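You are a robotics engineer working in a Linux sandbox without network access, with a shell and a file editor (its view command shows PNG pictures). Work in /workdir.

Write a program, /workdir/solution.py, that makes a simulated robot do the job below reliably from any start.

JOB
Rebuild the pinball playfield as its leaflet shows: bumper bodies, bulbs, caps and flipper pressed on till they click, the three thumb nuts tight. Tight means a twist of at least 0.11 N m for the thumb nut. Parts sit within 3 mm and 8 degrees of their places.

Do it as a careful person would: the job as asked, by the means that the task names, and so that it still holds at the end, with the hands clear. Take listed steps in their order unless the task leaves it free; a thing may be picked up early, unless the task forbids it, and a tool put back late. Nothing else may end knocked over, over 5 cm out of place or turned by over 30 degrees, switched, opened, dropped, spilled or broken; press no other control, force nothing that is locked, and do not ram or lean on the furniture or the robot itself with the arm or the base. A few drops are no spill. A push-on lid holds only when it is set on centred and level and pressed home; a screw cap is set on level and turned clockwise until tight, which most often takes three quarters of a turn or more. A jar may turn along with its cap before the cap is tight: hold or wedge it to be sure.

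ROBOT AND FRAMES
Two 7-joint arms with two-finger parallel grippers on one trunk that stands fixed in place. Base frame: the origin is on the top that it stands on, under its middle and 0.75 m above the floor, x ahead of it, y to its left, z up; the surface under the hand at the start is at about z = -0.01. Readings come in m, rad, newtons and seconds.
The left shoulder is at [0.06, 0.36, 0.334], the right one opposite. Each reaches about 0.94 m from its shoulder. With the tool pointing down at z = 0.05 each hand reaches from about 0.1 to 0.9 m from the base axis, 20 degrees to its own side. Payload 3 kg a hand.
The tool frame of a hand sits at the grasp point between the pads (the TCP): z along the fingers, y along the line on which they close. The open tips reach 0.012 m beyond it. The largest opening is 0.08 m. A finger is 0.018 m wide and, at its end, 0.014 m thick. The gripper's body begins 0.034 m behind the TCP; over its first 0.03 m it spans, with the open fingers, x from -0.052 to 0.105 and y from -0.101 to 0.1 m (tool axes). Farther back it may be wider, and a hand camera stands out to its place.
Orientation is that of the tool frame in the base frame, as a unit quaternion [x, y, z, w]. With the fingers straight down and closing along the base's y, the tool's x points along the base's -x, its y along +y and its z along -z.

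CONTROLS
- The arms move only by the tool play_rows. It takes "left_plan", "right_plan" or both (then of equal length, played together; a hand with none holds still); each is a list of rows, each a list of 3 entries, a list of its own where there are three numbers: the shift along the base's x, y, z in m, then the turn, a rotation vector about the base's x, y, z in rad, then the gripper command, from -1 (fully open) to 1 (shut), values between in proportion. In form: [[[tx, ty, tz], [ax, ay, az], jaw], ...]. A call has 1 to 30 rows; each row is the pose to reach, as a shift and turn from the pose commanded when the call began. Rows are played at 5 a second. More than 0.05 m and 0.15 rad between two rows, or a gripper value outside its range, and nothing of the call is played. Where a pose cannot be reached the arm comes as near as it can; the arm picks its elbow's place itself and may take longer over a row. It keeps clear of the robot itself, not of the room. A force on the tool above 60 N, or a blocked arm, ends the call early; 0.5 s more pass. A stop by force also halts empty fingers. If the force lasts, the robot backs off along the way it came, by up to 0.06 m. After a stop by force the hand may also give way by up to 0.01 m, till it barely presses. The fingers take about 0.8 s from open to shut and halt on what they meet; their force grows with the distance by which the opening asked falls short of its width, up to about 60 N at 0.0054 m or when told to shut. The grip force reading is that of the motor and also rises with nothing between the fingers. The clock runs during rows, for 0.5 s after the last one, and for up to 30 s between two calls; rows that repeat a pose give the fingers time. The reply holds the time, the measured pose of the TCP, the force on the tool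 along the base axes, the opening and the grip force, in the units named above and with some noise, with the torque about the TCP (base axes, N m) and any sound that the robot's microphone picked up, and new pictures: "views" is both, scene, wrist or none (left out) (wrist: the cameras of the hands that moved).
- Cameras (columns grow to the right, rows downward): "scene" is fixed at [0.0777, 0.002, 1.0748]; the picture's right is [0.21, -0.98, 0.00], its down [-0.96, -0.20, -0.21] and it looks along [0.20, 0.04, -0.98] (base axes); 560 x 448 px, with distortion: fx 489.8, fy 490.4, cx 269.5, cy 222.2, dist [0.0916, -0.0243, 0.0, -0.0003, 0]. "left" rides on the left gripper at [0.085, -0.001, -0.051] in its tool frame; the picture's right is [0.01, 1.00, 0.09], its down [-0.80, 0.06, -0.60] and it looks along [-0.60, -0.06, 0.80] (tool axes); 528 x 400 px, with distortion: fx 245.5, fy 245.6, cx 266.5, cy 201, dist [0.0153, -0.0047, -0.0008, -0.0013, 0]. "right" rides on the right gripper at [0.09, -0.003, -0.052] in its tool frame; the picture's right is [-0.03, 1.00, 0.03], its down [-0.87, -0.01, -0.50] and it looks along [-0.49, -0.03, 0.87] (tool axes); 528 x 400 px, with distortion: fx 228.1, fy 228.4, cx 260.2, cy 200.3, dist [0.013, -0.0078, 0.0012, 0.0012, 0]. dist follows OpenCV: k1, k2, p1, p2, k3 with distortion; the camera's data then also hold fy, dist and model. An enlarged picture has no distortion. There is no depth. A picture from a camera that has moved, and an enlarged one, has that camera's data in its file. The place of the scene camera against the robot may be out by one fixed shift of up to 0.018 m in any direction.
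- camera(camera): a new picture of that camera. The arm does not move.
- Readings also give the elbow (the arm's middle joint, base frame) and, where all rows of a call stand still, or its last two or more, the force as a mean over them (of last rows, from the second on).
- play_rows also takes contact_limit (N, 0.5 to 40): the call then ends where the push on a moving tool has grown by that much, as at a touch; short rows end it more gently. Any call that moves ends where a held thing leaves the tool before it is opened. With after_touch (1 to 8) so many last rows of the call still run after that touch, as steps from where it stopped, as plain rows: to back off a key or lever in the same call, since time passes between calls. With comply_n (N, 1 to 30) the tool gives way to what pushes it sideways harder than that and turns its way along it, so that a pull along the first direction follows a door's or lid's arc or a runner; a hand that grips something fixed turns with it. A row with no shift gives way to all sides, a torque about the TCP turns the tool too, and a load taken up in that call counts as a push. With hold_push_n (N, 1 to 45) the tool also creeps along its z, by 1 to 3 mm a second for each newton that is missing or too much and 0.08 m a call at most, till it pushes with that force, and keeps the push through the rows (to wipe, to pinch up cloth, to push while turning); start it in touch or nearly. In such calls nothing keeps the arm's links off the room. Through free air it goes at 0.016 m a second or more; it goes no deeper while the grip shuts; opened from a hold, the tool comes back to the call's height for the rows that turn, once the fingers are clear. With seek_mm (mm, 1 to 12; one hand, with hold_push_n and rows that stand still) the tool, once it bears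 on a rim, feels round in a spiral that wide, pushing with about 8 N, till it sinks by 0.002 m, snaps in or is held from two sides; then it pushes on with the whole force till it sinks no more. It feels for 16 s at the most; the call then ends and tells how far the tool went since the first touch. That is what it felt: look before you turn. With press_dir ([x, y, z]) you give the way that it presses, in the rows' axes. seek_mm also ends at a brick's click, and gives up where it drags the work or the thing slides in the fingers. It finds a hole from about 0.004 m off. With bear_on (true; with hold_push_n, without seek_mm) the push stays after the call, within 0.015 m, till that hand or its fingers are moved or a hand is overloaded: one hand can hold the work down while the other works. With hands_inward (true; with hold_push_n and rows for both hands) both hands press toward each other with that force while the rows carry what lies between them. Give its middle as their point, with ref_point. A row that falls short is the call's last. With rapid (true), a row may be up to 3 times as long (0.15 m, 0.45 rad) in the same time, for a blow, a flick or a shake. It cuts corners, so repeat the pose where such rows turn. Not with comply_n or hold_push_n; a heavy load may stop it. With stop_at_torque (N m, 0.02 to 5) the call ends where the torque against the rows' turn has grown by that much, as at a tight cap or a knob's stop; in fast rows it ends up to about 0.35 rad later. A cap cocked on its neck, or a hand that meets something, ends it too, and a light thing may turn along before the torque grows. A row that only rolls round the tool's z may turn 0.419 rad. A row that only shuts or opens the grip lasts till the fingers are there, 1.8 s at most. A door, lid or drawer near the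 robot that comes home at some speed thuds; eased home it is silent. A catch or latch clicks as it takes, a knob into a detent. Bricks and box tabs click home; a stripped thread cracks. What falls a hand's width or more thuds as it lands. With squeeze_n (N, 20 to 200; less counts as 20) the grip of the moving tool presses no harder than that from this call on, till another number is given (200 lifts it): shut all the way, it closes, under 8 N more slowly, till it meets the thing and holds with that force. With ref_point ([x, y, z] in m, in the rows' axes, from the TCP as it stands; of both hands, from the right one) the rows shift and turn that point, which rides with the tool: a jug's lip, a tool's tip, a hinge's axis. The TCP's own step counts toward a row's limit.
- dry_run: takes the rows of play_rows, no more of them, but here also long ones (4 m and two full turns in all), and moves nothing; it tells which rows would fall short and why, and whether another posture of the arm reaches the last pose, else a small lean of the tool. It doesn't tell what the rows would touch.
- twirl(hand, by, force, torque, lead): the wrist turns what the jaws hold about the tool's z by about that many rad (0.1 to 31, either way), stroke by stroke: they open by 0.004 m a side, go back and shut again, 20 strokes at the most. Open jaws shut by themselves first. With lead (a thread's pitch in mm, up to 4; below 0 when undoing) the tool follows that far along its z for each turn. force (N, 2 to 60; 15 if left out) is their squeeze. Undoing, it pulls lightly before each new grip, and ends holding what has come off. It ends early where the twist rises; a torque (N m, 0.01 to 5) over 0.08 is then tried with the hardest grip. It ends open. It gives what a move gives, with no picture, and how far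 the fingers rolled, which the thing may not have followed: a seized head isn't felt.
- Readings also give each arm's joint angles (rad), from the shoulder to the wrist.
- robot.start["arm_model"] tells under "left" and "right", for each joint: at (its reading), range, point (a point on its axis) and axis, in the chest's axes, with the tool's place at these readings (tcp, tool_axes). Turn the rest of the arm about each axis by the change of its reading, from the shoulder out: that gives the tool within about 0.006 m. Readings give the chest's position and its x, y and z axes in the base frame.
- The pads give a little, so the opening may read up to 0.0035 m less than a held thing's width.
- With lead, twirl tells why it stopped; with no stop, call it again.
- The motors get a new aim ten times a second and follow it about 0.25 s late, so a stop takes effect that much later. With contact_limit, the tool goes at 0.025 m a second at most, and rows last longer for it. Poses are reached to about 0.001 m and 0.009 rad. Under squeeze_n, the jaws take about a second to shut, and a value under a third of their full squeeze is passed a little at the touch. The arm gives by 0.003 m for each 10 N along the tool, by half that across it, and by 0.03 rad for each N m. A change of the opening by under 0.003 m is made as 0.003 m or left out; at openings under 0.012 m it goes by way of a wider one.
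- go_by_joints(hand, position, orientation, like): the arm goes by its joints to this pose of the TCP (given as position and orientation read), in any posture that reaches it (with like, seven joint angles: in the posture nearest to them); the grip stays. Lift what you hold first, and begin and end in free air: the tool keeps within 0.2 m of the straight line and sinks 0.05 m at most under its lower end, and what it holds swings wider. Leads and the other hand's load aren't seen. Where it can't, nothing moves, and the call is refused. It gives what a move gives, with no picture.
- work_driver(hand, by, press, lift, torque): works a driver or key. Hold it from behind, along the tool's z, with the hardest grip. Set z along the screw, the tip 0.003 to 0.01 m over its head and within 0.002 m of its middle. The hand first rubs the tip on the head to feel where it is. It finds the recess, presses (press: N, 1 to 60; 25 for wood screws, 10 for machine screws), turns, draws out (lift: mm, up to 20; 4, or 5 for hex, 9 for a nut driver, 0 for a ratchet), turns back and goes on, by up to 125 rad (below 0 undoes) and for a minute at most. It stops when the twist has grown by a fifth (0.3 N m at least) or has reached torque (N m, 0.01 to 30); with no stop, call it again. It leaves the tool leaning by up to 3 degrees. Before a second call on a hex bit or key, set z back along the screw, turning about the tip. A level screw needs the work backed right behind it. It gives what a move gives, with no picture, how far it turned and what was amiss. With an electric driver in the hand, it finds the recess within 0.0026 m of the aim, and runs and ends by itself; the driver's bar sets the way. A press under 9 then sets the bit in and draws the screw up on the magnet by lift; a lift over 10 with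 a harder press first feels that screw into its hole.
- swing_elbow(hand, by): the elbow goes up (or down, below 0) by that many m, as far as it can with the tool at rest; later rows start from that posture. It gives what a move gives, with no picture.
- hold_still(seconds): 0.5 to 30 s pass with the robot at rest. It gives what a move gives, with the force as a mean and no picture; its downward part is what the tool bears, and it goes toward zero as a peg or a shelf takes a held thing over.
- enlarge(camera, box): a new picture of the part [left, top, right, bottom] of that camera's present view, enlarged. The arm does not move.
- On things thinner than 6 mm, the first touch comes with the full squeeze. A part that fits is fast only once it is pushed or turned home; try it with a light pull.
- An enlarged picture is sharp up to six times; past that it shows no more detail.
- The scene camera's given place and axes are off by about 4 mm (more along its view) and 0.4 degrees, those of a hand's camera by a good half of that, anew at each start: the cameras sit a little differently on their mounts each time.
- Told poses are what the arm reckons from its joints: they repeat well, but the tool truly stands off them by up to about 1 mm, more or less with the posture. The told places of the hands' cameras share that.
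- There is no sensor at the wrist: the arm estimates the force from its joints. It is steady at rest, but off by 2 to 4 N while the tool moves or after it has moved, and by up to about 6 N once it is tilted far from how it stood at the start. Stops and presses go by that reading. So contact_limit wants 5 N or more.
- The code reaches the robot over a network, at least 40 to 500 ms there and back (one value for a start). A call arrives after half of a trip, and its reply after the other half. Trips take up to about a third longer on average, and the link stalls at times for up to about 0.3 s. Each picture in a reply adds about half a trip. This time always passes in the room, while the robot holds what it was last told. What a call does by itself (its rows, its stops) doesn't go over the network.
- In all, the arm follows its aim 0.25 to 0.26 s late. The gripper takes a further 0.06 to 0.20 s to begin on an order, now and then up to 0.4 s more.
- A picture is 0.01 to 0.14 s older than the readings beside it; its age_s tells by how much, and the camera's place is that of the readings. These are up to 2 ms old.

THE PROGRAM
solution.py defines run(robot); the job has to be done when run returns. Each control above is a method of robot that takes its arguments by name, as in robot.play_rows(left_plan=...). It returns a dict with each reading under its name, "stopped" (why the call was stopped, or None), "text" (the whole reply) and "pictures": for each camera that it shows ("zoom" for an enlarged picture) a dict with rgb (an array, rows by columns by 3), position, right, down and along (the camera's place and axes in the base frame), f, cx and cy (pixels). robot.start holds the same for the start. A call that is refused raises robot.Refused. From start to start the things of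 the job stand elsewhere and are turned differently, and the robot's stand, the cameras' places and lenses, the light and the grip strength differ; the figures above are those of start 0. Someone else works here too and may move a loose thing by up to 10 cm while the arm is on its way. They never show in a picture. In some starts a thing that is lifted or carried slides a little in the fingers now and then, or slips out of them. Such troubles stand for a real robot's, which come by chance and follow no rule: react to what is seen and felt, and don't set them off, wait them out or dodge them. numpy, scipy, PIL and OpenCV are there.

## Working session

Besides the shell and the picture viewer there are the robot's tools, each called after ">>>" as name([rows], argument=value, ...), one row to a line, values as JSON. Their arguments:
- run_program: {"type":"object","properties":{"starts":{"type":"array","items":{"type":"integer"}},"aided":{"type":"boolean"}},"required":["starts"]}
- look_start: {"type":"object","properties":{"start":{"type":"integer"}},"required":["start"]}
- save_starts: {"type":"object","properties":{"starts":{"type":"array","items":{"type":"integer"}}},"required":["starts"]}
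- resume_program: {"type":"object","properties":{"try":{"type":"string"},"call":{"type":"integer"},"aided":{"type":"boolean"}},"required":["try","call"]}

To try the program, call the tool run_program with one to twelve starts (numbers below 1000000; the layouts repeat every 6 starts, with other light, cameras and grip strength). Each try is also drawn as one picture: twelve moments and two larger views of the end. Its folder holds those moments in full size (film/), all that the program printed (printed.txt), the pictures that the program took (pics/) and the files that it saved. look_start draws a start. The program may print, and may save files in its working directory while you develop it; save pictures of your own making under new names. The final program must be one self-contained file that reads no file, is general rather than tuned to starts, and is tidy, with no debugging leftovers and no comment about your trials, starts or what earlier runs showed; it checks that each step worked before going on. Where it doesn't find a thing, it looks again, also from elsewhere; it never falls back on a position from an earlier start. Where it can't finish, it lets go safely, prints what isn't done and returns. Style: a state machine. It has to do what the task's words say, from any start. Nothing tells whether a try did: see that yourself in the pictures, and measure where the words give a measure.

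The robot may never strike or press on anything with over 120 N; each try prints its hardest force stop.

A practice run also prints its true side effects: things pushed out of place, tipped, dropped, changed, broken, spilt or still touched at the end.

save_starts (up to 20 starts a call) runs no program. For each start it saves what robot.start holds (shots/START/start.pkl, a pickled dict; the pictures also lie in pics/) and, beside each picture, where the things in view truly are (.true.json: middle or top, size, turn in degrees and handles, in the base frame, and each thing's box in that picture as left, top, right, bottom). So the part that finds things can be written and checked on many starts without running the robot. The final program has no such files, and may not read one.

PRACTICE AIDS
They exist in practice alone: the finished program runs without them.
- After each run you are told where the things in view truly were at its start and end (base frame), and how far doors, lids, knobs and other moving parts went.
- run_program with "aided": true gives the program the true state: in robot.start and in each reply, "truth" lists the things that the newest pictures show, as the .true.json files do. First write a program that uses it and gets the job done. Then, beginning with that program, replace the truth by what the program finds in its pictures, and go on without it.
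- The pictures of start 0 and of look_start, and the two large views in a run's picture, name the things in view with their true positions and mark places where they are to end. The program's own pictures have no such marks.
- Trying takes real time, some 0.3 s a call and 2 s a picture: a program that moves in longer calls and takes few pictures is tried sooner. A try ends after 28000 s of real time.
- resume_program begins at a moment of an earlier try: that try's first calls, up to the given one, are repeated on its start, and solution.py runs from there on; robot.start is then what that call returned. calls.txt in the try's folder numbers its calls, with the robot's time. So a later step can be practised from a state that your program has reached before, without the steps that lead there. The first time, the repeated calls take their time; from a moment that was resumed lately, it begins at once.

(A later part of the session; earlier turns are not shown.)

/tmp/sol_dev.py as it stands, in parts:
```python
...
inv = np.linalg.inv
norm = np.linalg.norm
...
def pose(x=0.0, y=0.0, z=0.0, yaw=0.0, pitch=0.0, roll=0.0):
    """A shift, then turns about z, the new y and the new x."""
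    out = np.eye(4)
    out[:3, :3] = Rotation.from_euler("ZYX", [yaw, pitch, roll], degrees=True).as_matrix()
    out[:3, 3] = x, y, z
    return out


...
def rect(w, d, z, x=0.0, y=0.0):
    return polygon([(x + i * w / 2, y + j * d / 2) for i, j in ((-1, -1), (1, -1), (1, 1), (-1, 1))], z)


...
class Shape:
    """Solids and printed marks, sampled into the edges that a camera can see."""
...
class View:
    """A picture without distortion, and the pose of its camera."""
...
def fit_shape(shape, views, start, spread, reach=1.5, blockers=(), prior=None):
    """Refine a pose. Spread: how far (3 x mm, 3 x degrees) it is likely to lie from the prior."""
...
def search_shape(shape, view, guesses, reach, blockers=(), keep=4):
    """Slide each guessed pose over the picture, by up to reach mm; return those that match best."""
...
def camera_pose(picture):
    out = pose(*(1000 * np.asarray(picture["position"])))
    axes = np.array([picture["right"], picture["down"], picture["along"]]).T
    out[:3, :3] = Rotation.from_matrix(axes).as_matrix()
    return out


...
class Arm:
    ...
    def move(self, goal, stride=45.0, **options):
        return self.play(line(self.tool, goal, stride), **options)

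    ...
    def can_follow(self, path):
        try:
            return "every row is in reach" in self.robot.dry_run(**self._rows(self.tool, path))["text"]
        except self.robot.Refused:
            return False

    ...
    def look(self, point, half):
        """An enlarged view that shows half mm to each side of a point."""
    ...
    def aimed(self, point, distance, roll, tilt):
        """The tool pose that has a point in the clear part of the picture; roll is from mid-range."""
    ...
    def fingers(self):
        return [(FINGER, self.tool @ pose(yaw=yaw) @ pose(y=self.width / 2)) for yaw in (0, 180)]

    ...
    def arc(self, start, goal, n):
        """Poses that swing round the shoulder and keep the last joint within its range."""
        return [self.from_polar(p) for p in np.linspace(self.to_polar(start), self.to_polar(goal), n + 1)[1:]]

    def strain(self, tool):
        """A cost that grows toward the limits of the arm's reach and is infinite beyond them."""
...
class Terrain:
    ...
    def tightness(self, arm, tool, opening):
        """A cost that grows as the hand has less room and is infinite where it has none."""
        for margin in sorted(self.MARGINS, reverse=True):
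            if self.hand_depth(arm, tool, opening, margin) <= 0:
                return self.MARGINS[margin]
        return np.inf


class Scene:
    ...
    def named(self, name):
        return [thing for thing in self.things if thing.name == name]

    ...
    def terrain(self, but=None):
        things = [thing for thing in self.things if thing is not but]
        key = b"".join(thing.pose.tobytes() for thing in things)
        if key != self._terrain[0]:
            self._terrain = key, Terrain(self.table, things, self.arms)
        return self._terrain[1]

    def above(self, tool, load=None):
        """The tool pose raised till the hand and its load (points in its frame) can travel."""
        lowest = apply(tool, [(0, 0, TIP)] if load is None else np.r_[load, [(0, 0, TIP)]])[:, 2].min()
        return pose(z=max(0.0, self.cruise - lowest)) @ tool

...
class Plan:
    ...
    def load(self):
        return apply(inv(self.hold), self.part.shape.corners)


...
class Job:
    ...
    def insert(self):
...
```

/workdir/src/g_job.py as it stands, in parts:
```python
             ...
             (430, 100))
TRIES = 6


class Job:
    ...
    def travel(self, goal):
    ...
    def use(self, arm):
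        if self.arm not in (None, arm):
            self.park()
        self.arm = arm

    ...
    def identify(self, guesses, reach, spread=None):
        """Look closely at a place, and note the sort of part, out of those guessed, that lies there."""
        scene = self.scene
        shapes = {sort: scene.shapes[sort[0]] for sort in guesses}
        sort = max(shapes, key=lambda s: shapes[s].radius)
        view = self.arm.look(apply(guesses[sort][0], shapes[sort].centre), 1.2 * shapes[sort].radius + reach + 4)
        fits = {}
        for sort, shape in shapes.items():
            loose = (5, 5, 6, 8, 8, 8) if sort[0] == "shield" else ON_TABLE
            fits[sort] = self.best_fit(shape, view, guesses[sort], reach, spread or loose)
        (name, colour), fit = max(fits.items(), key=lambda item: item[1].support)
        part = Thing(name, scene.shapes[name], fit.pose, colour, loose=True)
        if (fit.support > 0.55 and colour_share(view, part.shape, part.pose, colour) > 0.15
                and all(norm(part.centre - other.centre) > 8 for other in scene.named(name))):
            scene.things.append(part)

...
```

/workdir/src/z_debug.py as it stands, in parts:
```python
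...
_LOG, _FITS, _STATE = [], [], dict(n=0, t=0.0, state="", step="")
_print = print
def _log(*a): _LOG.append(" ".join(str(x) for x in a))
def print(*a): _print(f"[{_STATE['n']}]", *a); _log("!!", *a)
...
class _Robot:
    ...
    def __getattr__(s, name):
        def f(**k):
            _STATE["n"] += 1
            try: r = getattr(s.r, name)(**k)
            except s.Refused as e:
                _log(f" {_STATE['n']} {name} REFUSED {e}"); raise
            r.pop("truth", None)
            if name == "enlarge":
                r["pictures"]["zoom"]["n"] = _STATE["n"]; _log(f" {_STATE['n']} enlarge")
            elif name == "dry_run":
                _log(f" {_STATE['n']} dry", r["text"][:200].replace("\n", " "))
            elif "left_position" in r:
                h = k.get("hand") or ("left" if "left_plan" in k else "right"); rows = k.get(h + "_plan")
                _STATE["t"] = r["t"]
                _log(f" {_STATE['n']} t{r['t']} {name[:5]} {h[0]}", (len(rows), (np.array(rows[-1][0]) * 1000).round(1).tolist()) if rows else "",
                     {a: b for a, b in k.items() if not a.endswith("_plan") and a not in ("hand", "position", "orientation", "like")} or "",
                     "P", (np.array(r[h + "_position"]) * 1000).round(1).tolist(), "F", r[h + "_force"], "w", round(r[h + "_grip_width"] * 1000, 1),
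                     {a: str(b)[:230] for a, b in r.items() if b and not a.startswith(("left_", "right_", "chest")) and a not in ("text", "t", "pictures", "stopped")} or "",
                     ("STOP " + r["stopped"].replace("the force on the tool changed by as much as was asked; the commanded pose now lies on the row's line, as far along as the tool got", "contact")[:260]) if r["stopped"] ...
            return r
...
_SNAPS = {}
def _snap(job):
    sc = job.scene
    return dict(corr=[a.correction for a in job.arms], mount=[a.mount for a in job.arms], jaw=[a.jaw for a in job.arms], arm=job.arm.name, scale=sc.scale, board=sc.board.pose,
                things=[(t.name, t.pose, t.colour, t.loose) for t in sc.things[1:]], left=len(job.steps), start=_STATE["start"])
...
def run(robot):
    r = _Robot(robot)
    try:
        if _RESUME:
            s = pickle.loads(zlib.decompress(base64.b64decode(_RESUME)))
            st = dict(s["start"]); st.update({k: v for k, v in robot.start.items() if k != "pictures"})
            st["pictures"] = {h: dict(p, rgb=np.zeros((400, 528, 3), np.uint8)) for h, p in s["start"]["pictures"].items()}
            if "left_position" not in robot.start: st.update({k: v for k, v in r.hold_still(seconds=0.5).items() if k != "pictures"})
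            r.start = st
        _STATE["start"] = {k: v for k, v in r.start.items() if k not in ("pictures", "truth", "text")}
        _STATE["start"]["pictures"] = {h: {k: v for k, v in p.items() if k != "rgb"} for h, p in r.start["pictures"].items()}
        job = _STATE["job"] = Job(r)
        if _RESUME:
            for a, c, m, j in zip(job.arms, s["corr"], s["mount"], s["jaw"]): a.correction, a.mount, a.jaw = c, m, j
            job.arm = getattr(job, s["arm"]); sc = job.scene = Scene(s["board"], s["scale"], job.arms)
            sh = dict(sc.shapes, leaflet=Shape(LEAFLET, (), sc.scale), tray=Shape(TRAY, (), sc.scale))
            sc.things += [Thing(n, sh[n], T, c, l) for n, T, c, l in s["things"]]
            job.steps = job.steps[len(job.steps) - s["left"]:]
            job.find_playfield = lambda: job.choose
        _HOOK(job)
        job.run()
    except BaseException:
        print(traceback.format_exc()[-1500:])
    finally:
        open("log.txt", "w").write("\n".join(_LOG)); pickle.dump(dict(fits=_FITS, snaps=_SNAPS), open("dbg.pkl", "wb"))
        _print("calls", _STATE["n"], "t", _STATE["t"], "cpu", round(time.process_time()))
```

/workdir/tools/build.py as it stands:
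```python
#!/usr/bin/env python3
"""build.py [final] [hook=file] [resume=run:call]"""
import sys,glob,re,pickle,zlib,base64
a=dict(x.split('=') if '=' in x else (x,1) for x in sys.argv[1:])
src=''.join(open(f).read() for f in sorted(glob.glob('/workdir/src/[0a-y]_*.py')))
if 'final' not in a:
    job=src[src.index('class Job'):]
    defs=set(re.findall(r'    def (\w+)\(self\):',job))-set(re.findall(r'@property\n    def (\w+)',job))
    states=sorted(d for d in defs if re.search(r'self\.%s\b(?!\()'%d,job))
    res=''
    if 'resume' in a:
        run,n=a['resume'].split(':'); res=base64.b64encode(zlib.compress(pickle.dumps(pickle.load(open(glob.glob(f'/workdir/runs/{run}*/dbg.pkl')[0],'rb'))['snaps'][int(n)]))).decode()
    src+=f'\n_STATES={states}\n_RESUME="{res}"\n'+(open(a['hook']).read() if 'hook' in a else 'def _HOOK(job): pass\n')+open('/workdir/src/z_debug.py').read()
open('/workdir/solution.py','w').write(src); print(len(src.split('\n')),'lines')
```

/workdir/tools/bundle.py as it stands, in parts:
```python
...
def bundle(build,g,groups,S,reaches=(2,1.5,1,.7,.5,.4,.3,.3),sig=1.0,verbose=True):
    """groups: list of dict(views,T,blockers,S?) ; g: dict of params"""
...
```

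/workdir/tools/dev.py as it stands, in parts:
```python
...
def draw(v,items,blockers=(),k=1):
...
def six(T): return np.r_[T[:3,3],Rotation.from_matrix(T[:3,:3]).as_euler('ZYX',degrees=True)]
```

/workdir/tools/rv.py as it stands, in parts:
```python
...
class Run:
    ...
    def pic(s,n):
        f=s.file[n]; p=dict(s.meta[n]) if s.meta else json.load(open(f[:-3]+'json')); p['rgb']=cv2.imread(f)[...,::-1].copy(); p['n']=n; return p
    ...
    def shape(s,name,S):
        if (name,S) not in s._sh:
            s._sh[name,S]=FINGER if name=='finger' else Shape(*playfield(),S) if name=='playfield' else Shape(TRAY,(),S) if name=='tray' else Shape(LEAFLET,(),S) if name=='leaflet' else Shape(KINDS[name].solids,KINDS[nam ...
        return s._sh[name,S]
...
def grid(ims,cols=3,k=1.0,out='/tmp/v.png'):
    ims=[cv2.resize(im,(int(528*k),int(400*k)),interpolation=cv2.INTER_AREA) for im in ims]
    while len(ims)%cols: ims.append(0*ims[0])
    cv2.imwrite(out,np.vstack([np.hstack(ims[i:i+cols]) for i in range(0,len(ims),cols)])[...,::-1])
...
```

View /tmp/v.png

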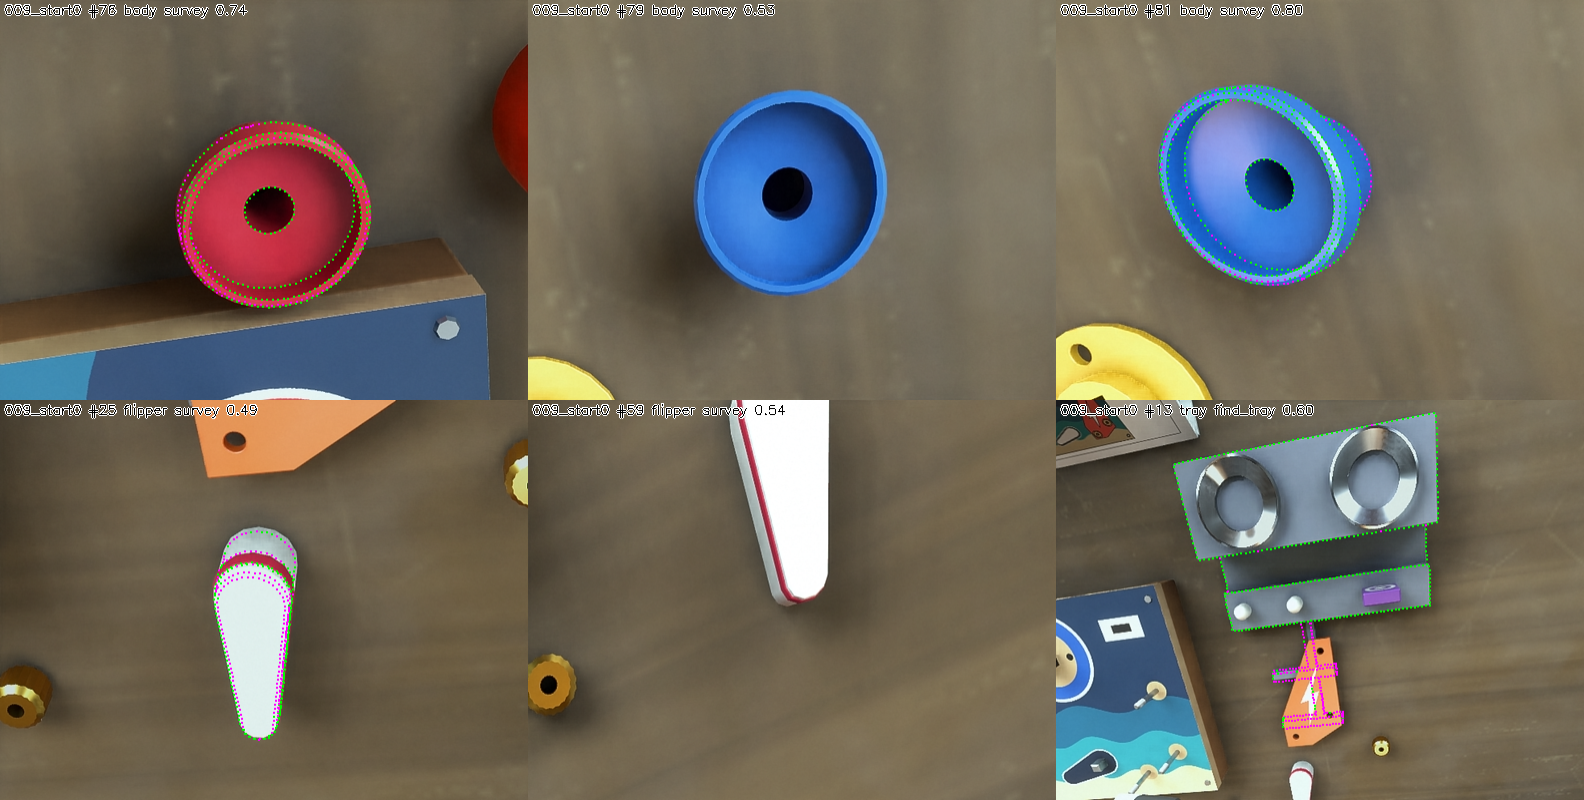

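```bash
cd /workdir && python3 - <<'EOF'
import re
p='src/g_job.py'; s=open(p).read()
s=s.replace("if (fit.support > 0.55 and colour_share","if (fit.support > SURE and colour_share").replace("TRIES = 6\n","SURE = 0.55\nTRIES = 6\n")
open(p,'w').write(s)
p='src/z_debug.py'; s=open(p).read()
s=s.replace('''r["pictures"]["zoom"]["n"] = _STATE["n"];''','''r["pictures"]["zoom"]["n"] = _STATE["n"]; _PICS[_STATE["n"]] = {a: b for a, b in r["pictures"]["zoom"].items() if a != "rgb"} | dict(hand=k["camera"], tool=getattr(_STATE["job"], k["camera"]).tool, width=getattr(_STATE["job"], k["camera"]).width) if k["camera"] != "scene" else {a: b for a, b in r["pictures"]["zoom"].items() if a != "rgb"};''')
s=s.replace("_print = print","_print = print; _PICS = {}; _EXTRA = {}").replace("dict(fits=_FITS, snaps=_SNAPS)","dict(fits=_FITS, snaps=_SNAPS, pics=_PICS, extra=_EXTRA)")
open(p,'w').write(s)
EOF
cat > /tmp/h_views.py <<'EOF'
SURE=0.44
def _HOOK(job):
    def stop():
        sc=job.scene; _SNAPS[0]=_snap(job); _EXTRA['g']=[]
        done=set()
        for t in sorted(sc.things,key=lambda t:-t.pose[1,3]):
            if t.name in done or t.name in('leaflet',): continue
            if t.name in('post','nut') and t is not max(sc.named(t.name),key=lambda q:q.pose[0,3]): continue
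            if t.name!='body': done.add(t.name)
            arm=job.left if t.pose[1,3]>100 and norm(t.pose[:2,3]-job.left.shoulder[:2])>330 or norm(t.pose[:2,3]-job.right.shoulder[:2])<330 else job.right
            job.use(arm); vs=[]; big=t.shape.radius>60
            for d,roll,tilt in ((170,130,-20),(150,80,10),(170,30,-25),(230,-10,15),(160,-50,-20),(150,-95,0),(170,-135,-25)):
                tool=arm.aimed(t.centre,d+50*big,roll,tilt)
                for k in range(4):
                    if sc.terrain().tightness(arm,pose(z=-15)@tool,80)>0: tool=arm.aimed(t.centre,d+50*big+25*(k+1),roll,tilt)
                if arm.strain(tool)+10*sc.terrain().tightness(arm,pose(z=-15)@tool,80)>6 or not arm.can_follow(arm.arc(arm.tool,tool,6)): continue
                try: job.travel(sc.above(tool)); arm.move(tool)
                except Trouble as e: print(e); continue
                v=arm.look(t.centre,1.2*t.shape.radius+4 if not big else 110); vs.append((v.picture['n'],v.camera,[T for _,T in arm.fingers()]))
            _EXTRA['g'].append(dict(name=t.name,T=t.pose,views=vs,S=sc.scale,table=sc.table))
        return None
    job.choose=stop
EOF
python3 tools/build.py hook=/tmp/h_views.py; python3 tools/rv.py 009_1 c109 c110 009_2 c114 c115 009_3 c163 c164 009_4 c116 c117 009_5 c162 c163 cols=4
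```

```text
1516 lines
```

>>> run_program(starts=[0,2,4,5])

```text
start 0: the program ran to its end; ended at 678 s after 448 calls; force stops 0; side effects: none; picture: runs/010_start0/film.png
truly, at the start (base frame, m): bumper skirt middle [0.358, 0.244, -0.003], turned -80.0 degrees; bumper ring middle [0.52, -0.174, 0.023], turned -93.0 degrees; bumper skirt middle [0.3, 0.359, -0.003], turned -139.0 degrees; bumper ring middle [0.515, -0.26, 0.023], turned -93.0 degrees; green post middle [0.169, 0.181, 0.003], turned 95.0 degrees; green post middle [0.249, 0.134, 0.003], turned 88.0 degrees; green post middle [0.207, 0.061, 0.003], turned 57.0 degrees; slingshot shield middle [0.365, -0.18, 0.002], turned -93.0 degrees; purple target middle [0.444, -0.256, 0.017], turned -93.0 degrees; red bumper body middle [0.451, 0.198, 0.009], turned 68.0 degrees; white bulb middle [0.45, -0.146, 0.012], turned 87.0 degrees; red bumper cap middle [0.539, 0.195, 0.001], turned 77.0 degrees; blue bumper body middle [0.442, 0.298, 0.009], turned 66.0 degrees; white bulb middle [0.447, -0.189, 0.012], turned 87.0 degrees; blue bumper cap middle [0.632, 0.329, 0.001], turned 63.0 degrees; thumb nut middle [0.17, -0.008, -0.003], turned 115.0 degrees
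truly, at the end (base frame, m): bumper skirt middle [0.358, 0.244, -0.003], turned -80.0 degrees; bumper ring middle [0.52, -0.174, 0.023], turned -93.0 degrees; bumper skirt middle [0.3, 0.359, -0.003], turned -139.0 degrees; bumper ring middle [0.515, -0.26, 0.023], turned -93.0 degrees; green post middle [0.169, 0.181, 0.003], turned 95.0 degrees; green post middle [0.249, 0.134, 0.003], turned 88.0 degrees; green post middle [0.207, 0.061, 0.003], turned 57.0 degrees; slingshot shield middle [0.365, -0.18, 0.002], turned -93.0 degrees; purple target middle [0.444, -0.256, 0.017], turned -93.0 degrees; red bumper body middle [0.451, 0.198, 0.009], turned 68.0 degrees; white bulb middle [0.45, -0.146, 0.012], turned 87.0 degrees; red bumper cap middle [0.539, 0.195, 0.001], turned 77.0 degrees; blue bumper body middle [0.442, 0.298, 0.009], turned 66.0 degrees; white bulb middle [0.447, -0.189, 0.012], turned 87.0 degrees; blue bumper cap middle [0.632, 0.329, 0.001], turned 63.0 degrees; thumb nut middle [0.17, -0.008, -0.003], turned 115.0 degrees
calls 448 t 677.1 cpu 28

start 2: the program ran to its end; ended at 532 s after 378 calls; force stops 0; side effects: none; picture: runs/010_start2/film.png
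truly, at the start (base frame, m): bumper skirt middle [0.267, 0.252, 0.006], turned -59.0 degrees; bumper ring middle [0.534, -0.114, 0.034], turned -79.0 degrees; bumper skirt middle [0.188, 0.357, 0.006], turned -146.0 degrees; bumper ring middle [0.551, -0.206, 0.034], turned -79.0 degrees; green post middle [0.152, 0.214, 0.012], turned 69.0 degrees; green post middle [0.184, 0.076, 0.012], turned 74.0 degrees; green post middle [0.141, 0.115, 0.012], turned 96.0 degrees; slingshot shield middle [0.37, -0.163, 0.011], turned -76.0 degrees; purple target middle [0.474, -0.221, 0.028], turned -79.0 degrees; red bumper body middle [0.355, 0.27, 0.019], turned 117.0 degrees; white bulb middle [0.452, -0.102, 0.022], turned 101.0 degrees; red bumper cap middle [0.444, 0.297, 0.01], turned 95.0 degrees; blue bumper body middle [0.339, 0.378, 0.019], turned 91.0 degrees; white bulb middle [0.461, -0.149, 0.022], turned 101.0 degrees; blue bumper cap middle [0.443, 0.428, 0.01], turned 77.0 degrees; thumb nut middle [0.233, -0.085, 0.005], turned 126.0 degrees
truly, at the end (base frame, m): bumper skirt middle [0.267, 0.252, 0.006], turned -59.0 degrees; bumper ring middle [0.534, -0.114, 0.034], turned -79.0 degrees; bumper skirt middle [0.188, 0.357, 0.006], turned -146.0 degrees; bumper ring middle [0.551, -0.206, 0.034], turned -79.0 degrees; green post middle [0.152, 0.214, 0.012], turned 69.0 degrees; green post middle [0.184, 0.076, 0.012], turned 74.0 degrees; green post middle [0.141, 0.115, 0.012], turned 96.0 degrees; slingshot shield middle [0.37, -0.163, 0.011], turned -76.0 degrees; red bumper body middle [0.355, 0.27, 0.019], turned 117.0 degrees; red bumper cap middle [0.444, 0.297, 0.01], turned 95.0 degrees; blue bumper body middle [0.339, 0.378, 0.019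], turned 91.0 degrees; blue bumper cap middle [0.443, 0.428, 0.01], turned 77.0 degrees; thumb nut middle [0.233, -0.085, 0.005], turned 126.0 degrees; thumb nut middle [0.199, -0.047, 0.005], turned 104.0 degrees; thumb nut middle [0.245, -0.215, 0.005], turned 128.0 degrees; white flipper middle [0.36, -0.249, 0.01], turned -5.0 degrees
calls 378 t 532.0 cpu 22

start 4: the program ran to its end; ended at 578 s after 408 calls; force stops 0; side effects: none; picture: runs/010_start4/film.png
truly, at the start (base frame, m): bumper skirt middle [0.331, 0.252, -0.002], turned -63.0 degrees; bumper ring middle [0.506, -0.158, 0.025], turned -91.0 degrees; bumper skirt middle [0.295, 0.397, -0.002], turned -126.0 degrees; bumper ring middle [0.504, -0.248, 0.025], turned -91.0 degrees; green post middle [0.235, 0.284, 0.004], turned 109.0 degrees; green post middle [0.219, 0.109, 0.004], turned 54.0 degrees; green post middle [0.146, 0.111, 0.004], turned 114.0 degrees; slingshot shield middle [0.344, -0.17, 0.003], turned -91.0 degrees; purple target middle [0.429, -0.246, 0.02], turned -91.0 degrees; red bumper body middle [0.415, 0.236, 0.011], turned 84.0 degrees; white bulb middle [0.432, -0.132, 0.014], turned 89.0 degrees; red bumper cap middle [0.491, 0.27, 0.003], turned 97.0 degrees; blue bumper body middle [0.43, 0.36, 0.011], turned 104.0 degrees; white bulb middle [0.431, -0.176, 0.014], turned 89.0 degrees; blue bumper cap middle [0.528, 0.384, 0.003], turned 108.0 degrees; thumb nut middle [0.198, -0.056, -0.002], turned 120.0 degrees
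truly, at the end (base frame, m): bumper skirt middle [0.331, 0.252, -0.002], turned -63.0 degrees; bumper ring middle [0.506, -0.158, 0.025], turned -91.0 degrees; bumper skirt middle [0.295, 0.397, -0.002], turned -126.0 degrees; bumper ring middle [0.504, -0.248, 0.025], turned -91.0 degrees; green post middle [0.235, 0.284, 0.004], turned 109.0 degrees; green post middle [0.219, 0.109, 0.004], turned 54.0 degrees; green post middle [0.146, 0.111, 0.004], turned 114.0 degrees; slingshot shield middle [0.344, -0.17, 0.003], turned -91.0 degrees; purple target middle [0.429, -0.246, 0.02], turned -91.0 degrees; red bumper body middle [0.415, 0.236, 0.011], turned 84.0 degrees; white bulb middle [0.432, -0.132, 0.014], turned 89.0 degrees; red bumper cap middle [0.491, 0.27, 0.003], turned 97.0 degrees; blue bumper body middle [0.43, 0.36, 0.011], turned 104.0 degrees; white bulb middle [0.431, -0.176, 0.014], turned 89.0 degrees; blue bumper cap middle [0.528, 0.384, 0.003], turned 108.0 degrees; thumb nut middle [0.198, -0.056, -0.002], turned 120.0 degrees
calls 408 t 577.3 cpu 22

start 5: the program ran to its end; ended at 600 s after 440 calls; force stops 0; side effects: none; picture: runs/010_start5/film.png
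truly, at the start (base frame, m): bumper skirt middle [0.339, 0.216, -0.002], turned -80.0 degrees; bumper ring middle [0.516, -0.202, 0.027], turned -94.0 degrees; bumper skirt middle [0.254, 0.333, -0.002], turned -112.0 degrees; bumper ring middle [0.509, -0.299, 0.027], turned -94.0 degrees; green post middle [0.202, 0.254, 0.004], turned 98.0 degrees; green post middle [0.176, 0.153, 0.004], turned 63.0 degrees; green post middle [0.231, 0.184, 0.004], turned 71.0 degrees; slingshot shield middle [0.302, -0.201, 0.002], turned -89.0 degrees; purple target middle [0.428, -0.293, 0.021], turned -94.0 degrees; red bumper body middle [0.444, 0.23, 0.011], turned 75.0 degrees; white bulb middle [0.437, -0.17, 0.014], turned 86.0 degrees; red bumper cap middle [0.525, 0.203, 0.003], turned 94.0 degrees; blue bumper body middle [0.448, 0.316, 0.011], turned 78.0 degrees; white bulb middle [0.434, -0.218, 0.014], turned 86.0 degrees; blue bumper cap middle [0.535, 0.319, 0.003], turned 89.0 degrees; thumb nut middle [0.262, -0.079, -0.003], turned 59.0 degrees
truly, at the end (base frame, m): bumper skirt middle [0.339, 0.216, -0.002], turned -80.0 degrees; bumper ring middle [0.516, -0.202, 0.027], turned -94.0 degrees; bumper skirt middle [0.254, 0.333, -0.002], turned -112.0 degrees; bumper ring middle [0.509, -0.299, 0.027], turned -94.0 degrees; green post middle [0.202, 0.254, 0.004], turned 98.0 degrees; green post middle [0.176, 0.153, 0.004], turned 63.0 degrees; green post middle [0.231, 0.184, 0.004], turned 71.0 degrees; slingshot shield middle [0.302, -0.201, 0.002], turned -89.0 degrees; purple target middle [0.428, -0.293, 0.021], turned -94.0 degrees; red bumper body middle [0.444, 0.23, 0.011], turned 75.0 degrees; white bulb middle [0.437, -0.17, 0.014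], turned 86.0 degrees; red bumper cap middle [0.525, 0.203, 0.003], turned 94.0 degrees; blue bumper body middle [0.448, 0.316, 0.011], turned 78.0 degrees; white bulb middle [0.434, -0.218, 0.014], turned 86.0 degrees; blue bumper cap middle [0.535, 0.319, 0.003], turned 89.0 degrees; thumb nut middle [0.262, -0.079, -0.003], turned 59.0 degrees
[13] find_leaflet: the leaflet, which the hands have to keep clear of, was not found
[26] find_leaflet: the leaflet, which the hands have to keep clear of, was not found
[39] find_leaflet: the leaflet, which the hands have to keep clear of, was not found
[52] find_leaflet: the leaflet, which the hands have to keep clear of, was not found
calls 440 t 599.7 cpu 48
```

View /tmp/v.png

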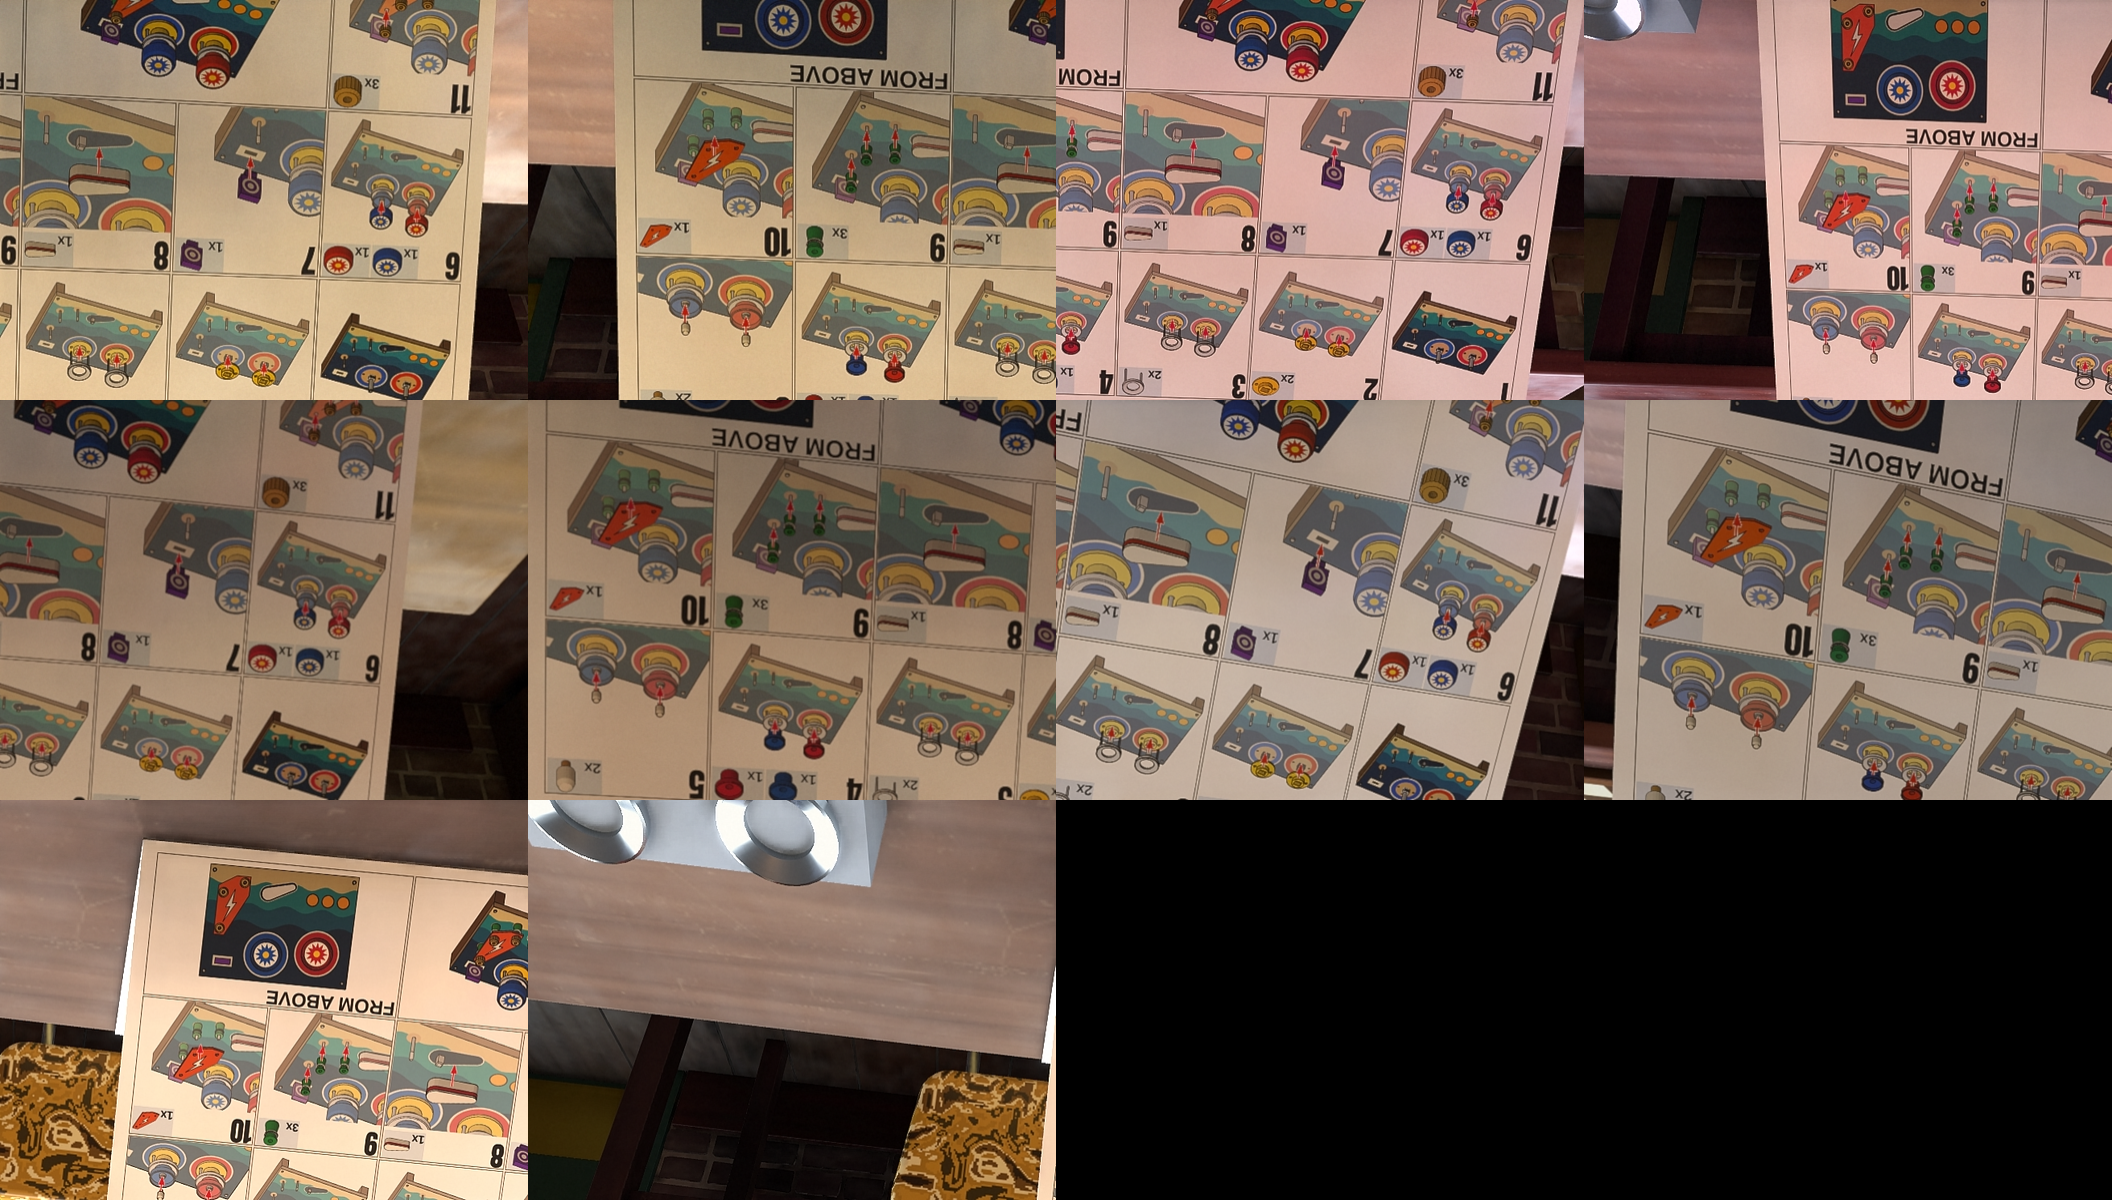

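```bash
cd /workdir && grep -h "leaflet [01]" runs/009_start*/log.txt | cut -c1-100; ls runs/010_start0/pics | grep -c zoom.png; grep -c "enlarge$" runs/010_start0/log.txt; python3 tools/rv.py 009_0 2 009_1 2 009_2 2 009_3 2 009_4 2 009_5 2; grep -h -o '"name": "leaflet[^}]*' -r shots runs --include=*.json | sort | uniq | head
```

```text
    fit#2 leaflet 0.75 [596.82  64.18  -1.35 -92.93  -0.12  -0.73] d [ 4.69 -2.74  1.65 -0.08  0.74 
    fit#2 leaflet 0.70 [558.49  62.55  -6.47 -93.51   0.11   0.08] d [-1.15 -5.79  0.66  0.1  -0.09 
    fit#2 leaflet 0.43 [481.89 102.22   3.54 -79.15   0.12   0.02] d [ 0.77 -0.14  1.7   0.12  0.   
    fit#2 leaflet 0.54 [595.02  39.05 -12.61 -99.66  -0.53  -0.02] d [15.59  1.96 -5.84 -0.53  0.09 
    fit#2 leaflet 0.73 [561.    93.63 -14.   -92.56  -0.06  -0.25] d [ 5.88 -0.25 -6.03 -0.04  0.25 
    fit#2 leaflet 0.25 [534.94  90.72 -10.7  -86.65   0.24  -0.06] d [-3.97 -2.01  1.66  0.24  0.08 
    fit#3 leaflet 0.35 [518.53  61.12 -15.9  -93.85  -0.99  -0.38] d [ 1.06  3.7  -3.97 -0.96  0.44 
    fit#4 leaflet 0.35 [582.25  84.44 -16.91 -92.1   -0.     0.02] d [21.18 -8.36 -4.44 -0.01 -0.02 
    fit#7 leaflet 0.24 [534.46  91.01 -10.27 -86.65   0.27  -0.04] d [-4.   -1.84  2.04  0.26  0.06 
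    fit#8 leaflet 0.34 [ 510.73   43.41  -12.98 -107.32   -0.09    0.22] d [-8.03  2.83 -0.33 -0.15 
    fit#9 leaflet 0.23 [559.04  83.36 -15.74 -79.22   0.16   0.09] d [  0.93 -18.37  -3.26   0.17  -
    fit#12 leaflet 0.47 [467.5  -86.08 -11.59 -94.03  -0.44  -0.32] d [-11.07 -16.05   0.31  -0.42  
155
155
```

View /tmp/v.png

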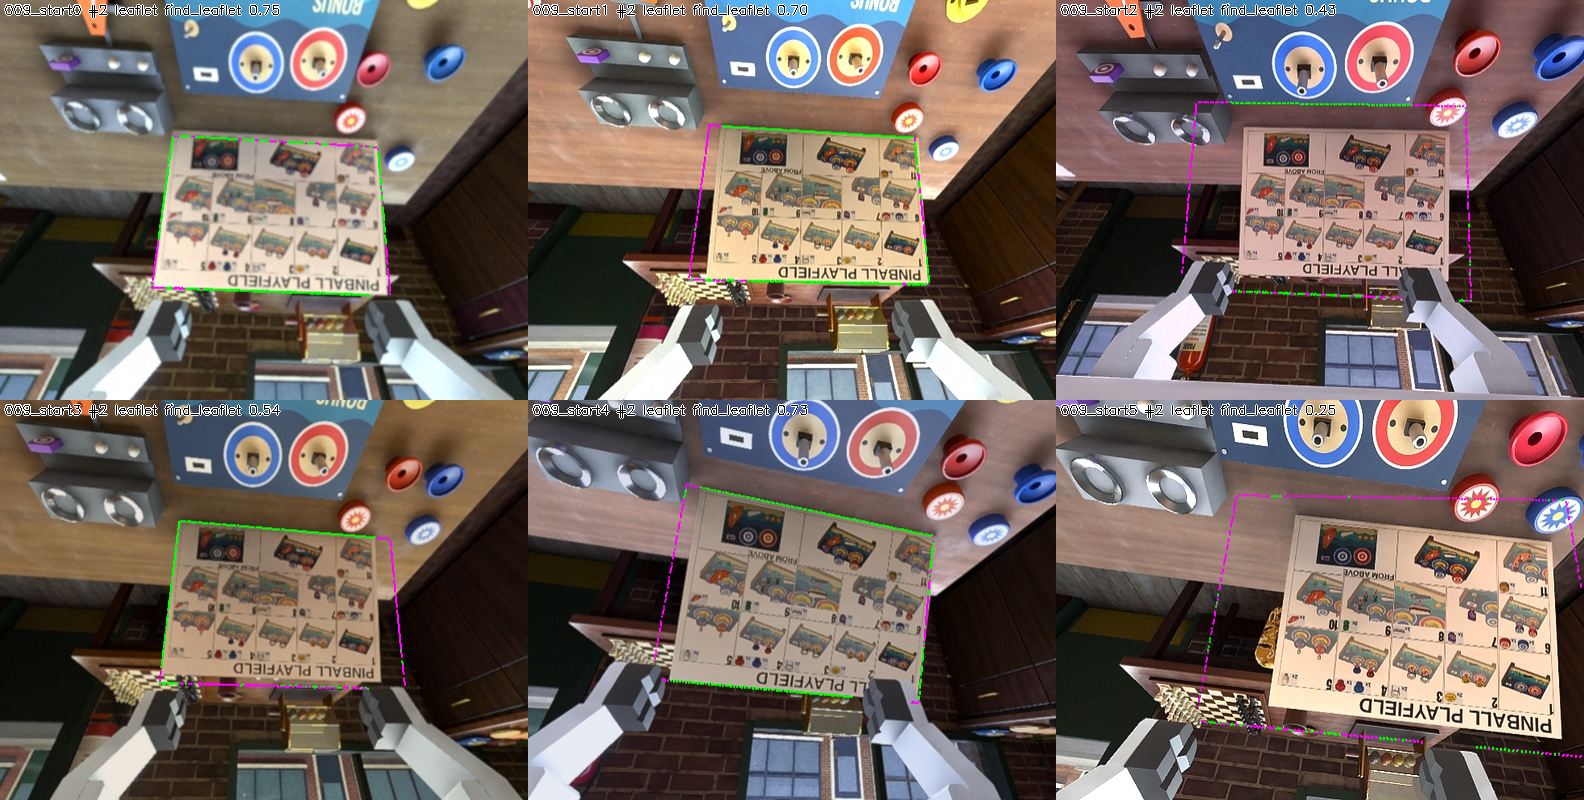

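```bash
cd /workdir && cat > /tmp/lf.py <<'EOF'
import sys; sys.path.insert(0,'/workdir/tools')
from rv import *; from bundle import *; import re
def lf(W=420,H=258,Y=125,z0=0):
    return [[rect(W,1,z0,0,0),rect(W,1,H,0,Y)]],[]
G=[];B=[]
for k in range(6):
    R=Run(f'009_start{k}'); l=[x for x in open(R.d+'/log.txt') if 'scale' in x][0]
    a=np.array(re.findall(r'-?\d+\.\d*',l),float); S=a[0]; b=pose(*a[1:7]); c=pose(*a[13:19])
    ns=[R.fits[2]['views'][0][0],max(R.file)] if k<5 else [R.fits[i]['views'][0][0] for i in (2,3,4)]
    vs=[View(R.pic(n),camera_pose(R.pic(n))@c) for n in ns]
    sh=Shape(*lf()); g=[b@pose(0,200,-40*S,y) for y in range(-15,16,5)]
    f=max((fit_shape(sh,vs[:1],T,(30,30,.3,.1,.1,5),10) for T in search_shape(sh,vs[0],g,100)),key=lambda f:f.support)
    print(k,S,f.support,six(inv(b)@f.pose))
    G.append(dict(views=vs,T=f.pose,stiff=[.01,.01,1e4,1e9,1e9,30])); B.append((b,S))
g=bundle(lf,dict(W=420,H=258,Y=125,z0=0),G,1,reaches=(10,8,6,4,3,2,2),sig=20)
for (b,S),x in zip(B,G): print(six(inv(b)@x['T']),six(inv(b)@x['T'])[:2]/S)
grid([draw(x['views'][j],[(Shape(*lf(**g)),x['T'])]) for x in G for j in (0,1)],4,.7)
EOF
python3 /tmp/lf.py
```

```text
0 0.9554082301200076 0.5891647855530474 [-24.85 211.42 -37.56   0.75   0.05  -0.  ]
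1 0.9331101485981245 0.7426636568848759 [-61.03 184.92 -38.29   0.16  -0.05   0.  ]
2 1.0478814090587951 0.3656884875846501 [-65.32 187.3  -41.53  -0.02   0.01   0.  ]
3 0.9820318815298373 0.3927765237020316 [-55.71 186.61 -39.31  -6.5    0.05   0.03]
4 0.9975103476074384 0.37697516930022573 [-50.94 199.15 -39.73  -0.78  -0.01  -0.02]
5 1.0751150611712645 0.5327313769751693 [-136.1   204.58  -42.65    2.96    0.16    0.02]
support 0.53 med 1.19 {'W': 408.71, 'H': 261.34, 'Y': 130.33, 'z0': 11.64}
[-20.27 198.99 -37.55   2.05   0.05  -0.  ] [-21.21 208.28]
[-59.1  179.39 -38.36  -0.    -0.05   0.  ] [-63.34 192.25]
[-63.52 178.   -41.54   0.06   0.01   0.  ] [-60.62 169.87]
[-46.15 179.37 -39.32  -3.52   0.05   0.03] [-46.99 182.65]
[-48.32 188.48 -39.68  -0.52  -0.01  -0.02] [-48.44 188.95]
[-139.64  189.95  -42.62    2.42    0.16    0.02] [-129.88  176.68]
```

View /tmp/v.png

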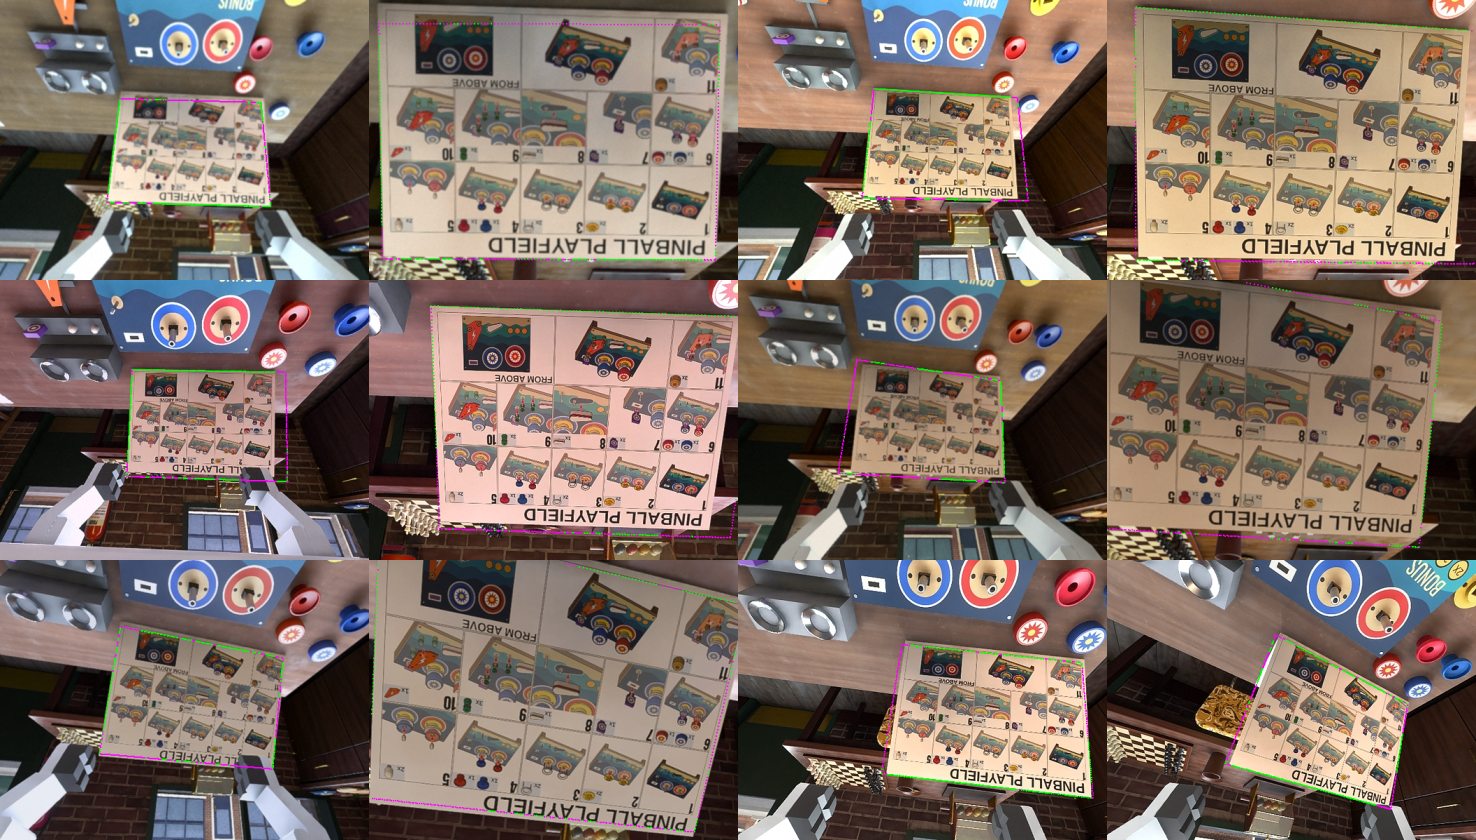

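```bash
cd /workdir && cat > /tmp/lf.py <<'EOF'
import sys; sys.path.insert(0,'/workdir/tools')
from rv import *; from bundle import *; import re
def lf(W=400,H=252,Y=130,z0=0):
    return [[rect(W,1,z0,0,0),rect(W,1,H,0,Y)]],[]
ims=[]
for k in range(6):
    R=Run(f'009_start{k}'); l=[x for x in open(R.d+'/log.txt') if 'scale' in x][0]
    a=np.array(re.findall(r'-?\d+\.\d*',l),float); S=a[0]; b=pose(*a[1:7]); c=pose(*a[13:19])
    ns=[R.fits[2]['views'][0][0],max(R.file)] if k<5 else [R.fits[i]['views'][0][0] for i in (2,3,4)]
    vs=[View(R.pic(n),camera_pose(R.pic(n))@c) for n in ns]; o=[]
    for s in np.arange(.85,1.16,.03):
        sh=Shape(*lf(),s); g=[b@pose(-60,180,-40*S,y) for y in (0,)]
        o.append((s,max((fit_shape(sh,vs[:1],T,(30,30,.3,.1,.1,.5),10) for T in search_shape(sh,vs[0],g,130)),key=lambda f:f.support)))
    s,f=max(o,key=lambda x:x[1].support)
    print(k,s,f.support,six(inv(b)@f.pose))
    x=dict(views=vs,T=f.pose,stiff=[.01,.01,1e4,1e9,1e9,30])
    g=bundle(lf,dict(W=400*s,H=252*s,Y=130*s),[x],1,reaches=(10,8,6,4,3,2,2),sig=20)
    print(six(inv(b)@x['T']),g['H']/g['W'],g['Y']/g['W'])
    ims+=[draw(x['views'][j],[(Shape(*lf(**g)),x['T'])]) for j in (0,1)]
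grid(ims,4,.7)
EOF
python3 /tmp/lf.py
cat > /tmp/b2.py <<'EOF'
import sys; sys.path.insert(0,'/workdir/tools')
from rv import *; from pm import *
def groups(name,runs=('010_start0','010_start2','010_start4','010_start5')):
    out=[]
    for r in runs:
        R=Run(r); E=pickle.load(open(R.d+'/dbg.pkl','rb'))['extra']['g']
        for g in E:
            if g['name']==name and len(g['views'])>=3:
                out.append(dict(run=r,views=[View(R.pic(n),c) for n,c,_ in g['views']],T=g['T'].copy(),S=g['S'],table=g['table'],snap=R.snaps[0]))
    return out
if __name__=='__main__':
    ims=[]
    for name in ('flipper','post','body'):
        G=groups(name); print(name,[len(g['views']) for g in G])
        ims+=[v.rgb for v in G[-1]['views'][:4]]
    grid(ims,4,.8)
EOF
python3 /tmp/b2.py
```

```text
0 1.0300000000000002 0.5765765765765766 [  1.46 200.24 -38.1    0.39   0.01  -0.01]
support 0.55 med 0.94 {'W': 410.82, 'H': 262.72, 'Y': 126.99}
[  6.55 198.52 -38.1    0.98   0.01  -0.01] 0.6395016419771423 0.3091204688996049
1 1.0 0.7871853546910755 [-46.7  194.66 -37.8    0.61  -0.01   0.02]
support 0.72 med 0.98 {'W': 402.29, 'H': 250.62, 'Y': 132.22}
[-47.58 195.07 -37.8    0.6   -0.01   0.02] 0.6229905272368942 0.32868004110604643
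2 1.0 0.5675057208237986 [-53.14 188.04 -42.84  -0.03   0.02  -0.06]
support 0.91 med 0.51 {'W': 399.06, 'H': 247.35, 'Y': 141.2}
[-51.43 189.36 -42.84   0.03   0.02  -0.06] 0.619824712114583 0.35384278956255233
3 1.0 0.7437070938215103 [-53.03 186.4  -39.67   0.05  -0.04  -0.  ]
support 0.90 med 0.39 {'W': 398.62, 'H': 247.39, 'Y': 140.97}
[-50.93 186.65 -39.67  -0.06  -0.04  -0.  ] 0.6206226987282515 0.3536521663501737
4 1.06 0.6777777777777778 [-55.59 187.23 -40.47  -1.22   0.03  -0.06]
support 0.85 med 0.37 {'W': 426.1, 'H': 264.49, 'Y': 150.9}
[-55.56 187.65 -40.47  -1.43   0.03  -0.06] 0.620715525957727 0.35414254639541626
5 1.0300000000000002 0.8288288288288288 [-150.04  187.68  -41.84    1.58   -0.19   -0.07]
support 0.95 med 0.44 {'W': 411.77, 'H': 256.5, 'Y': 144.44}
[-149.24  186.44  -41.83    1.74   -0.19   -0.07] 0.6229101199164331 0.3507742216988146
flipper [7, 5, 4, 3]
post [6, 6, 3, 5]
body [6, 7, 6, 6, 6, 7, 7]
```

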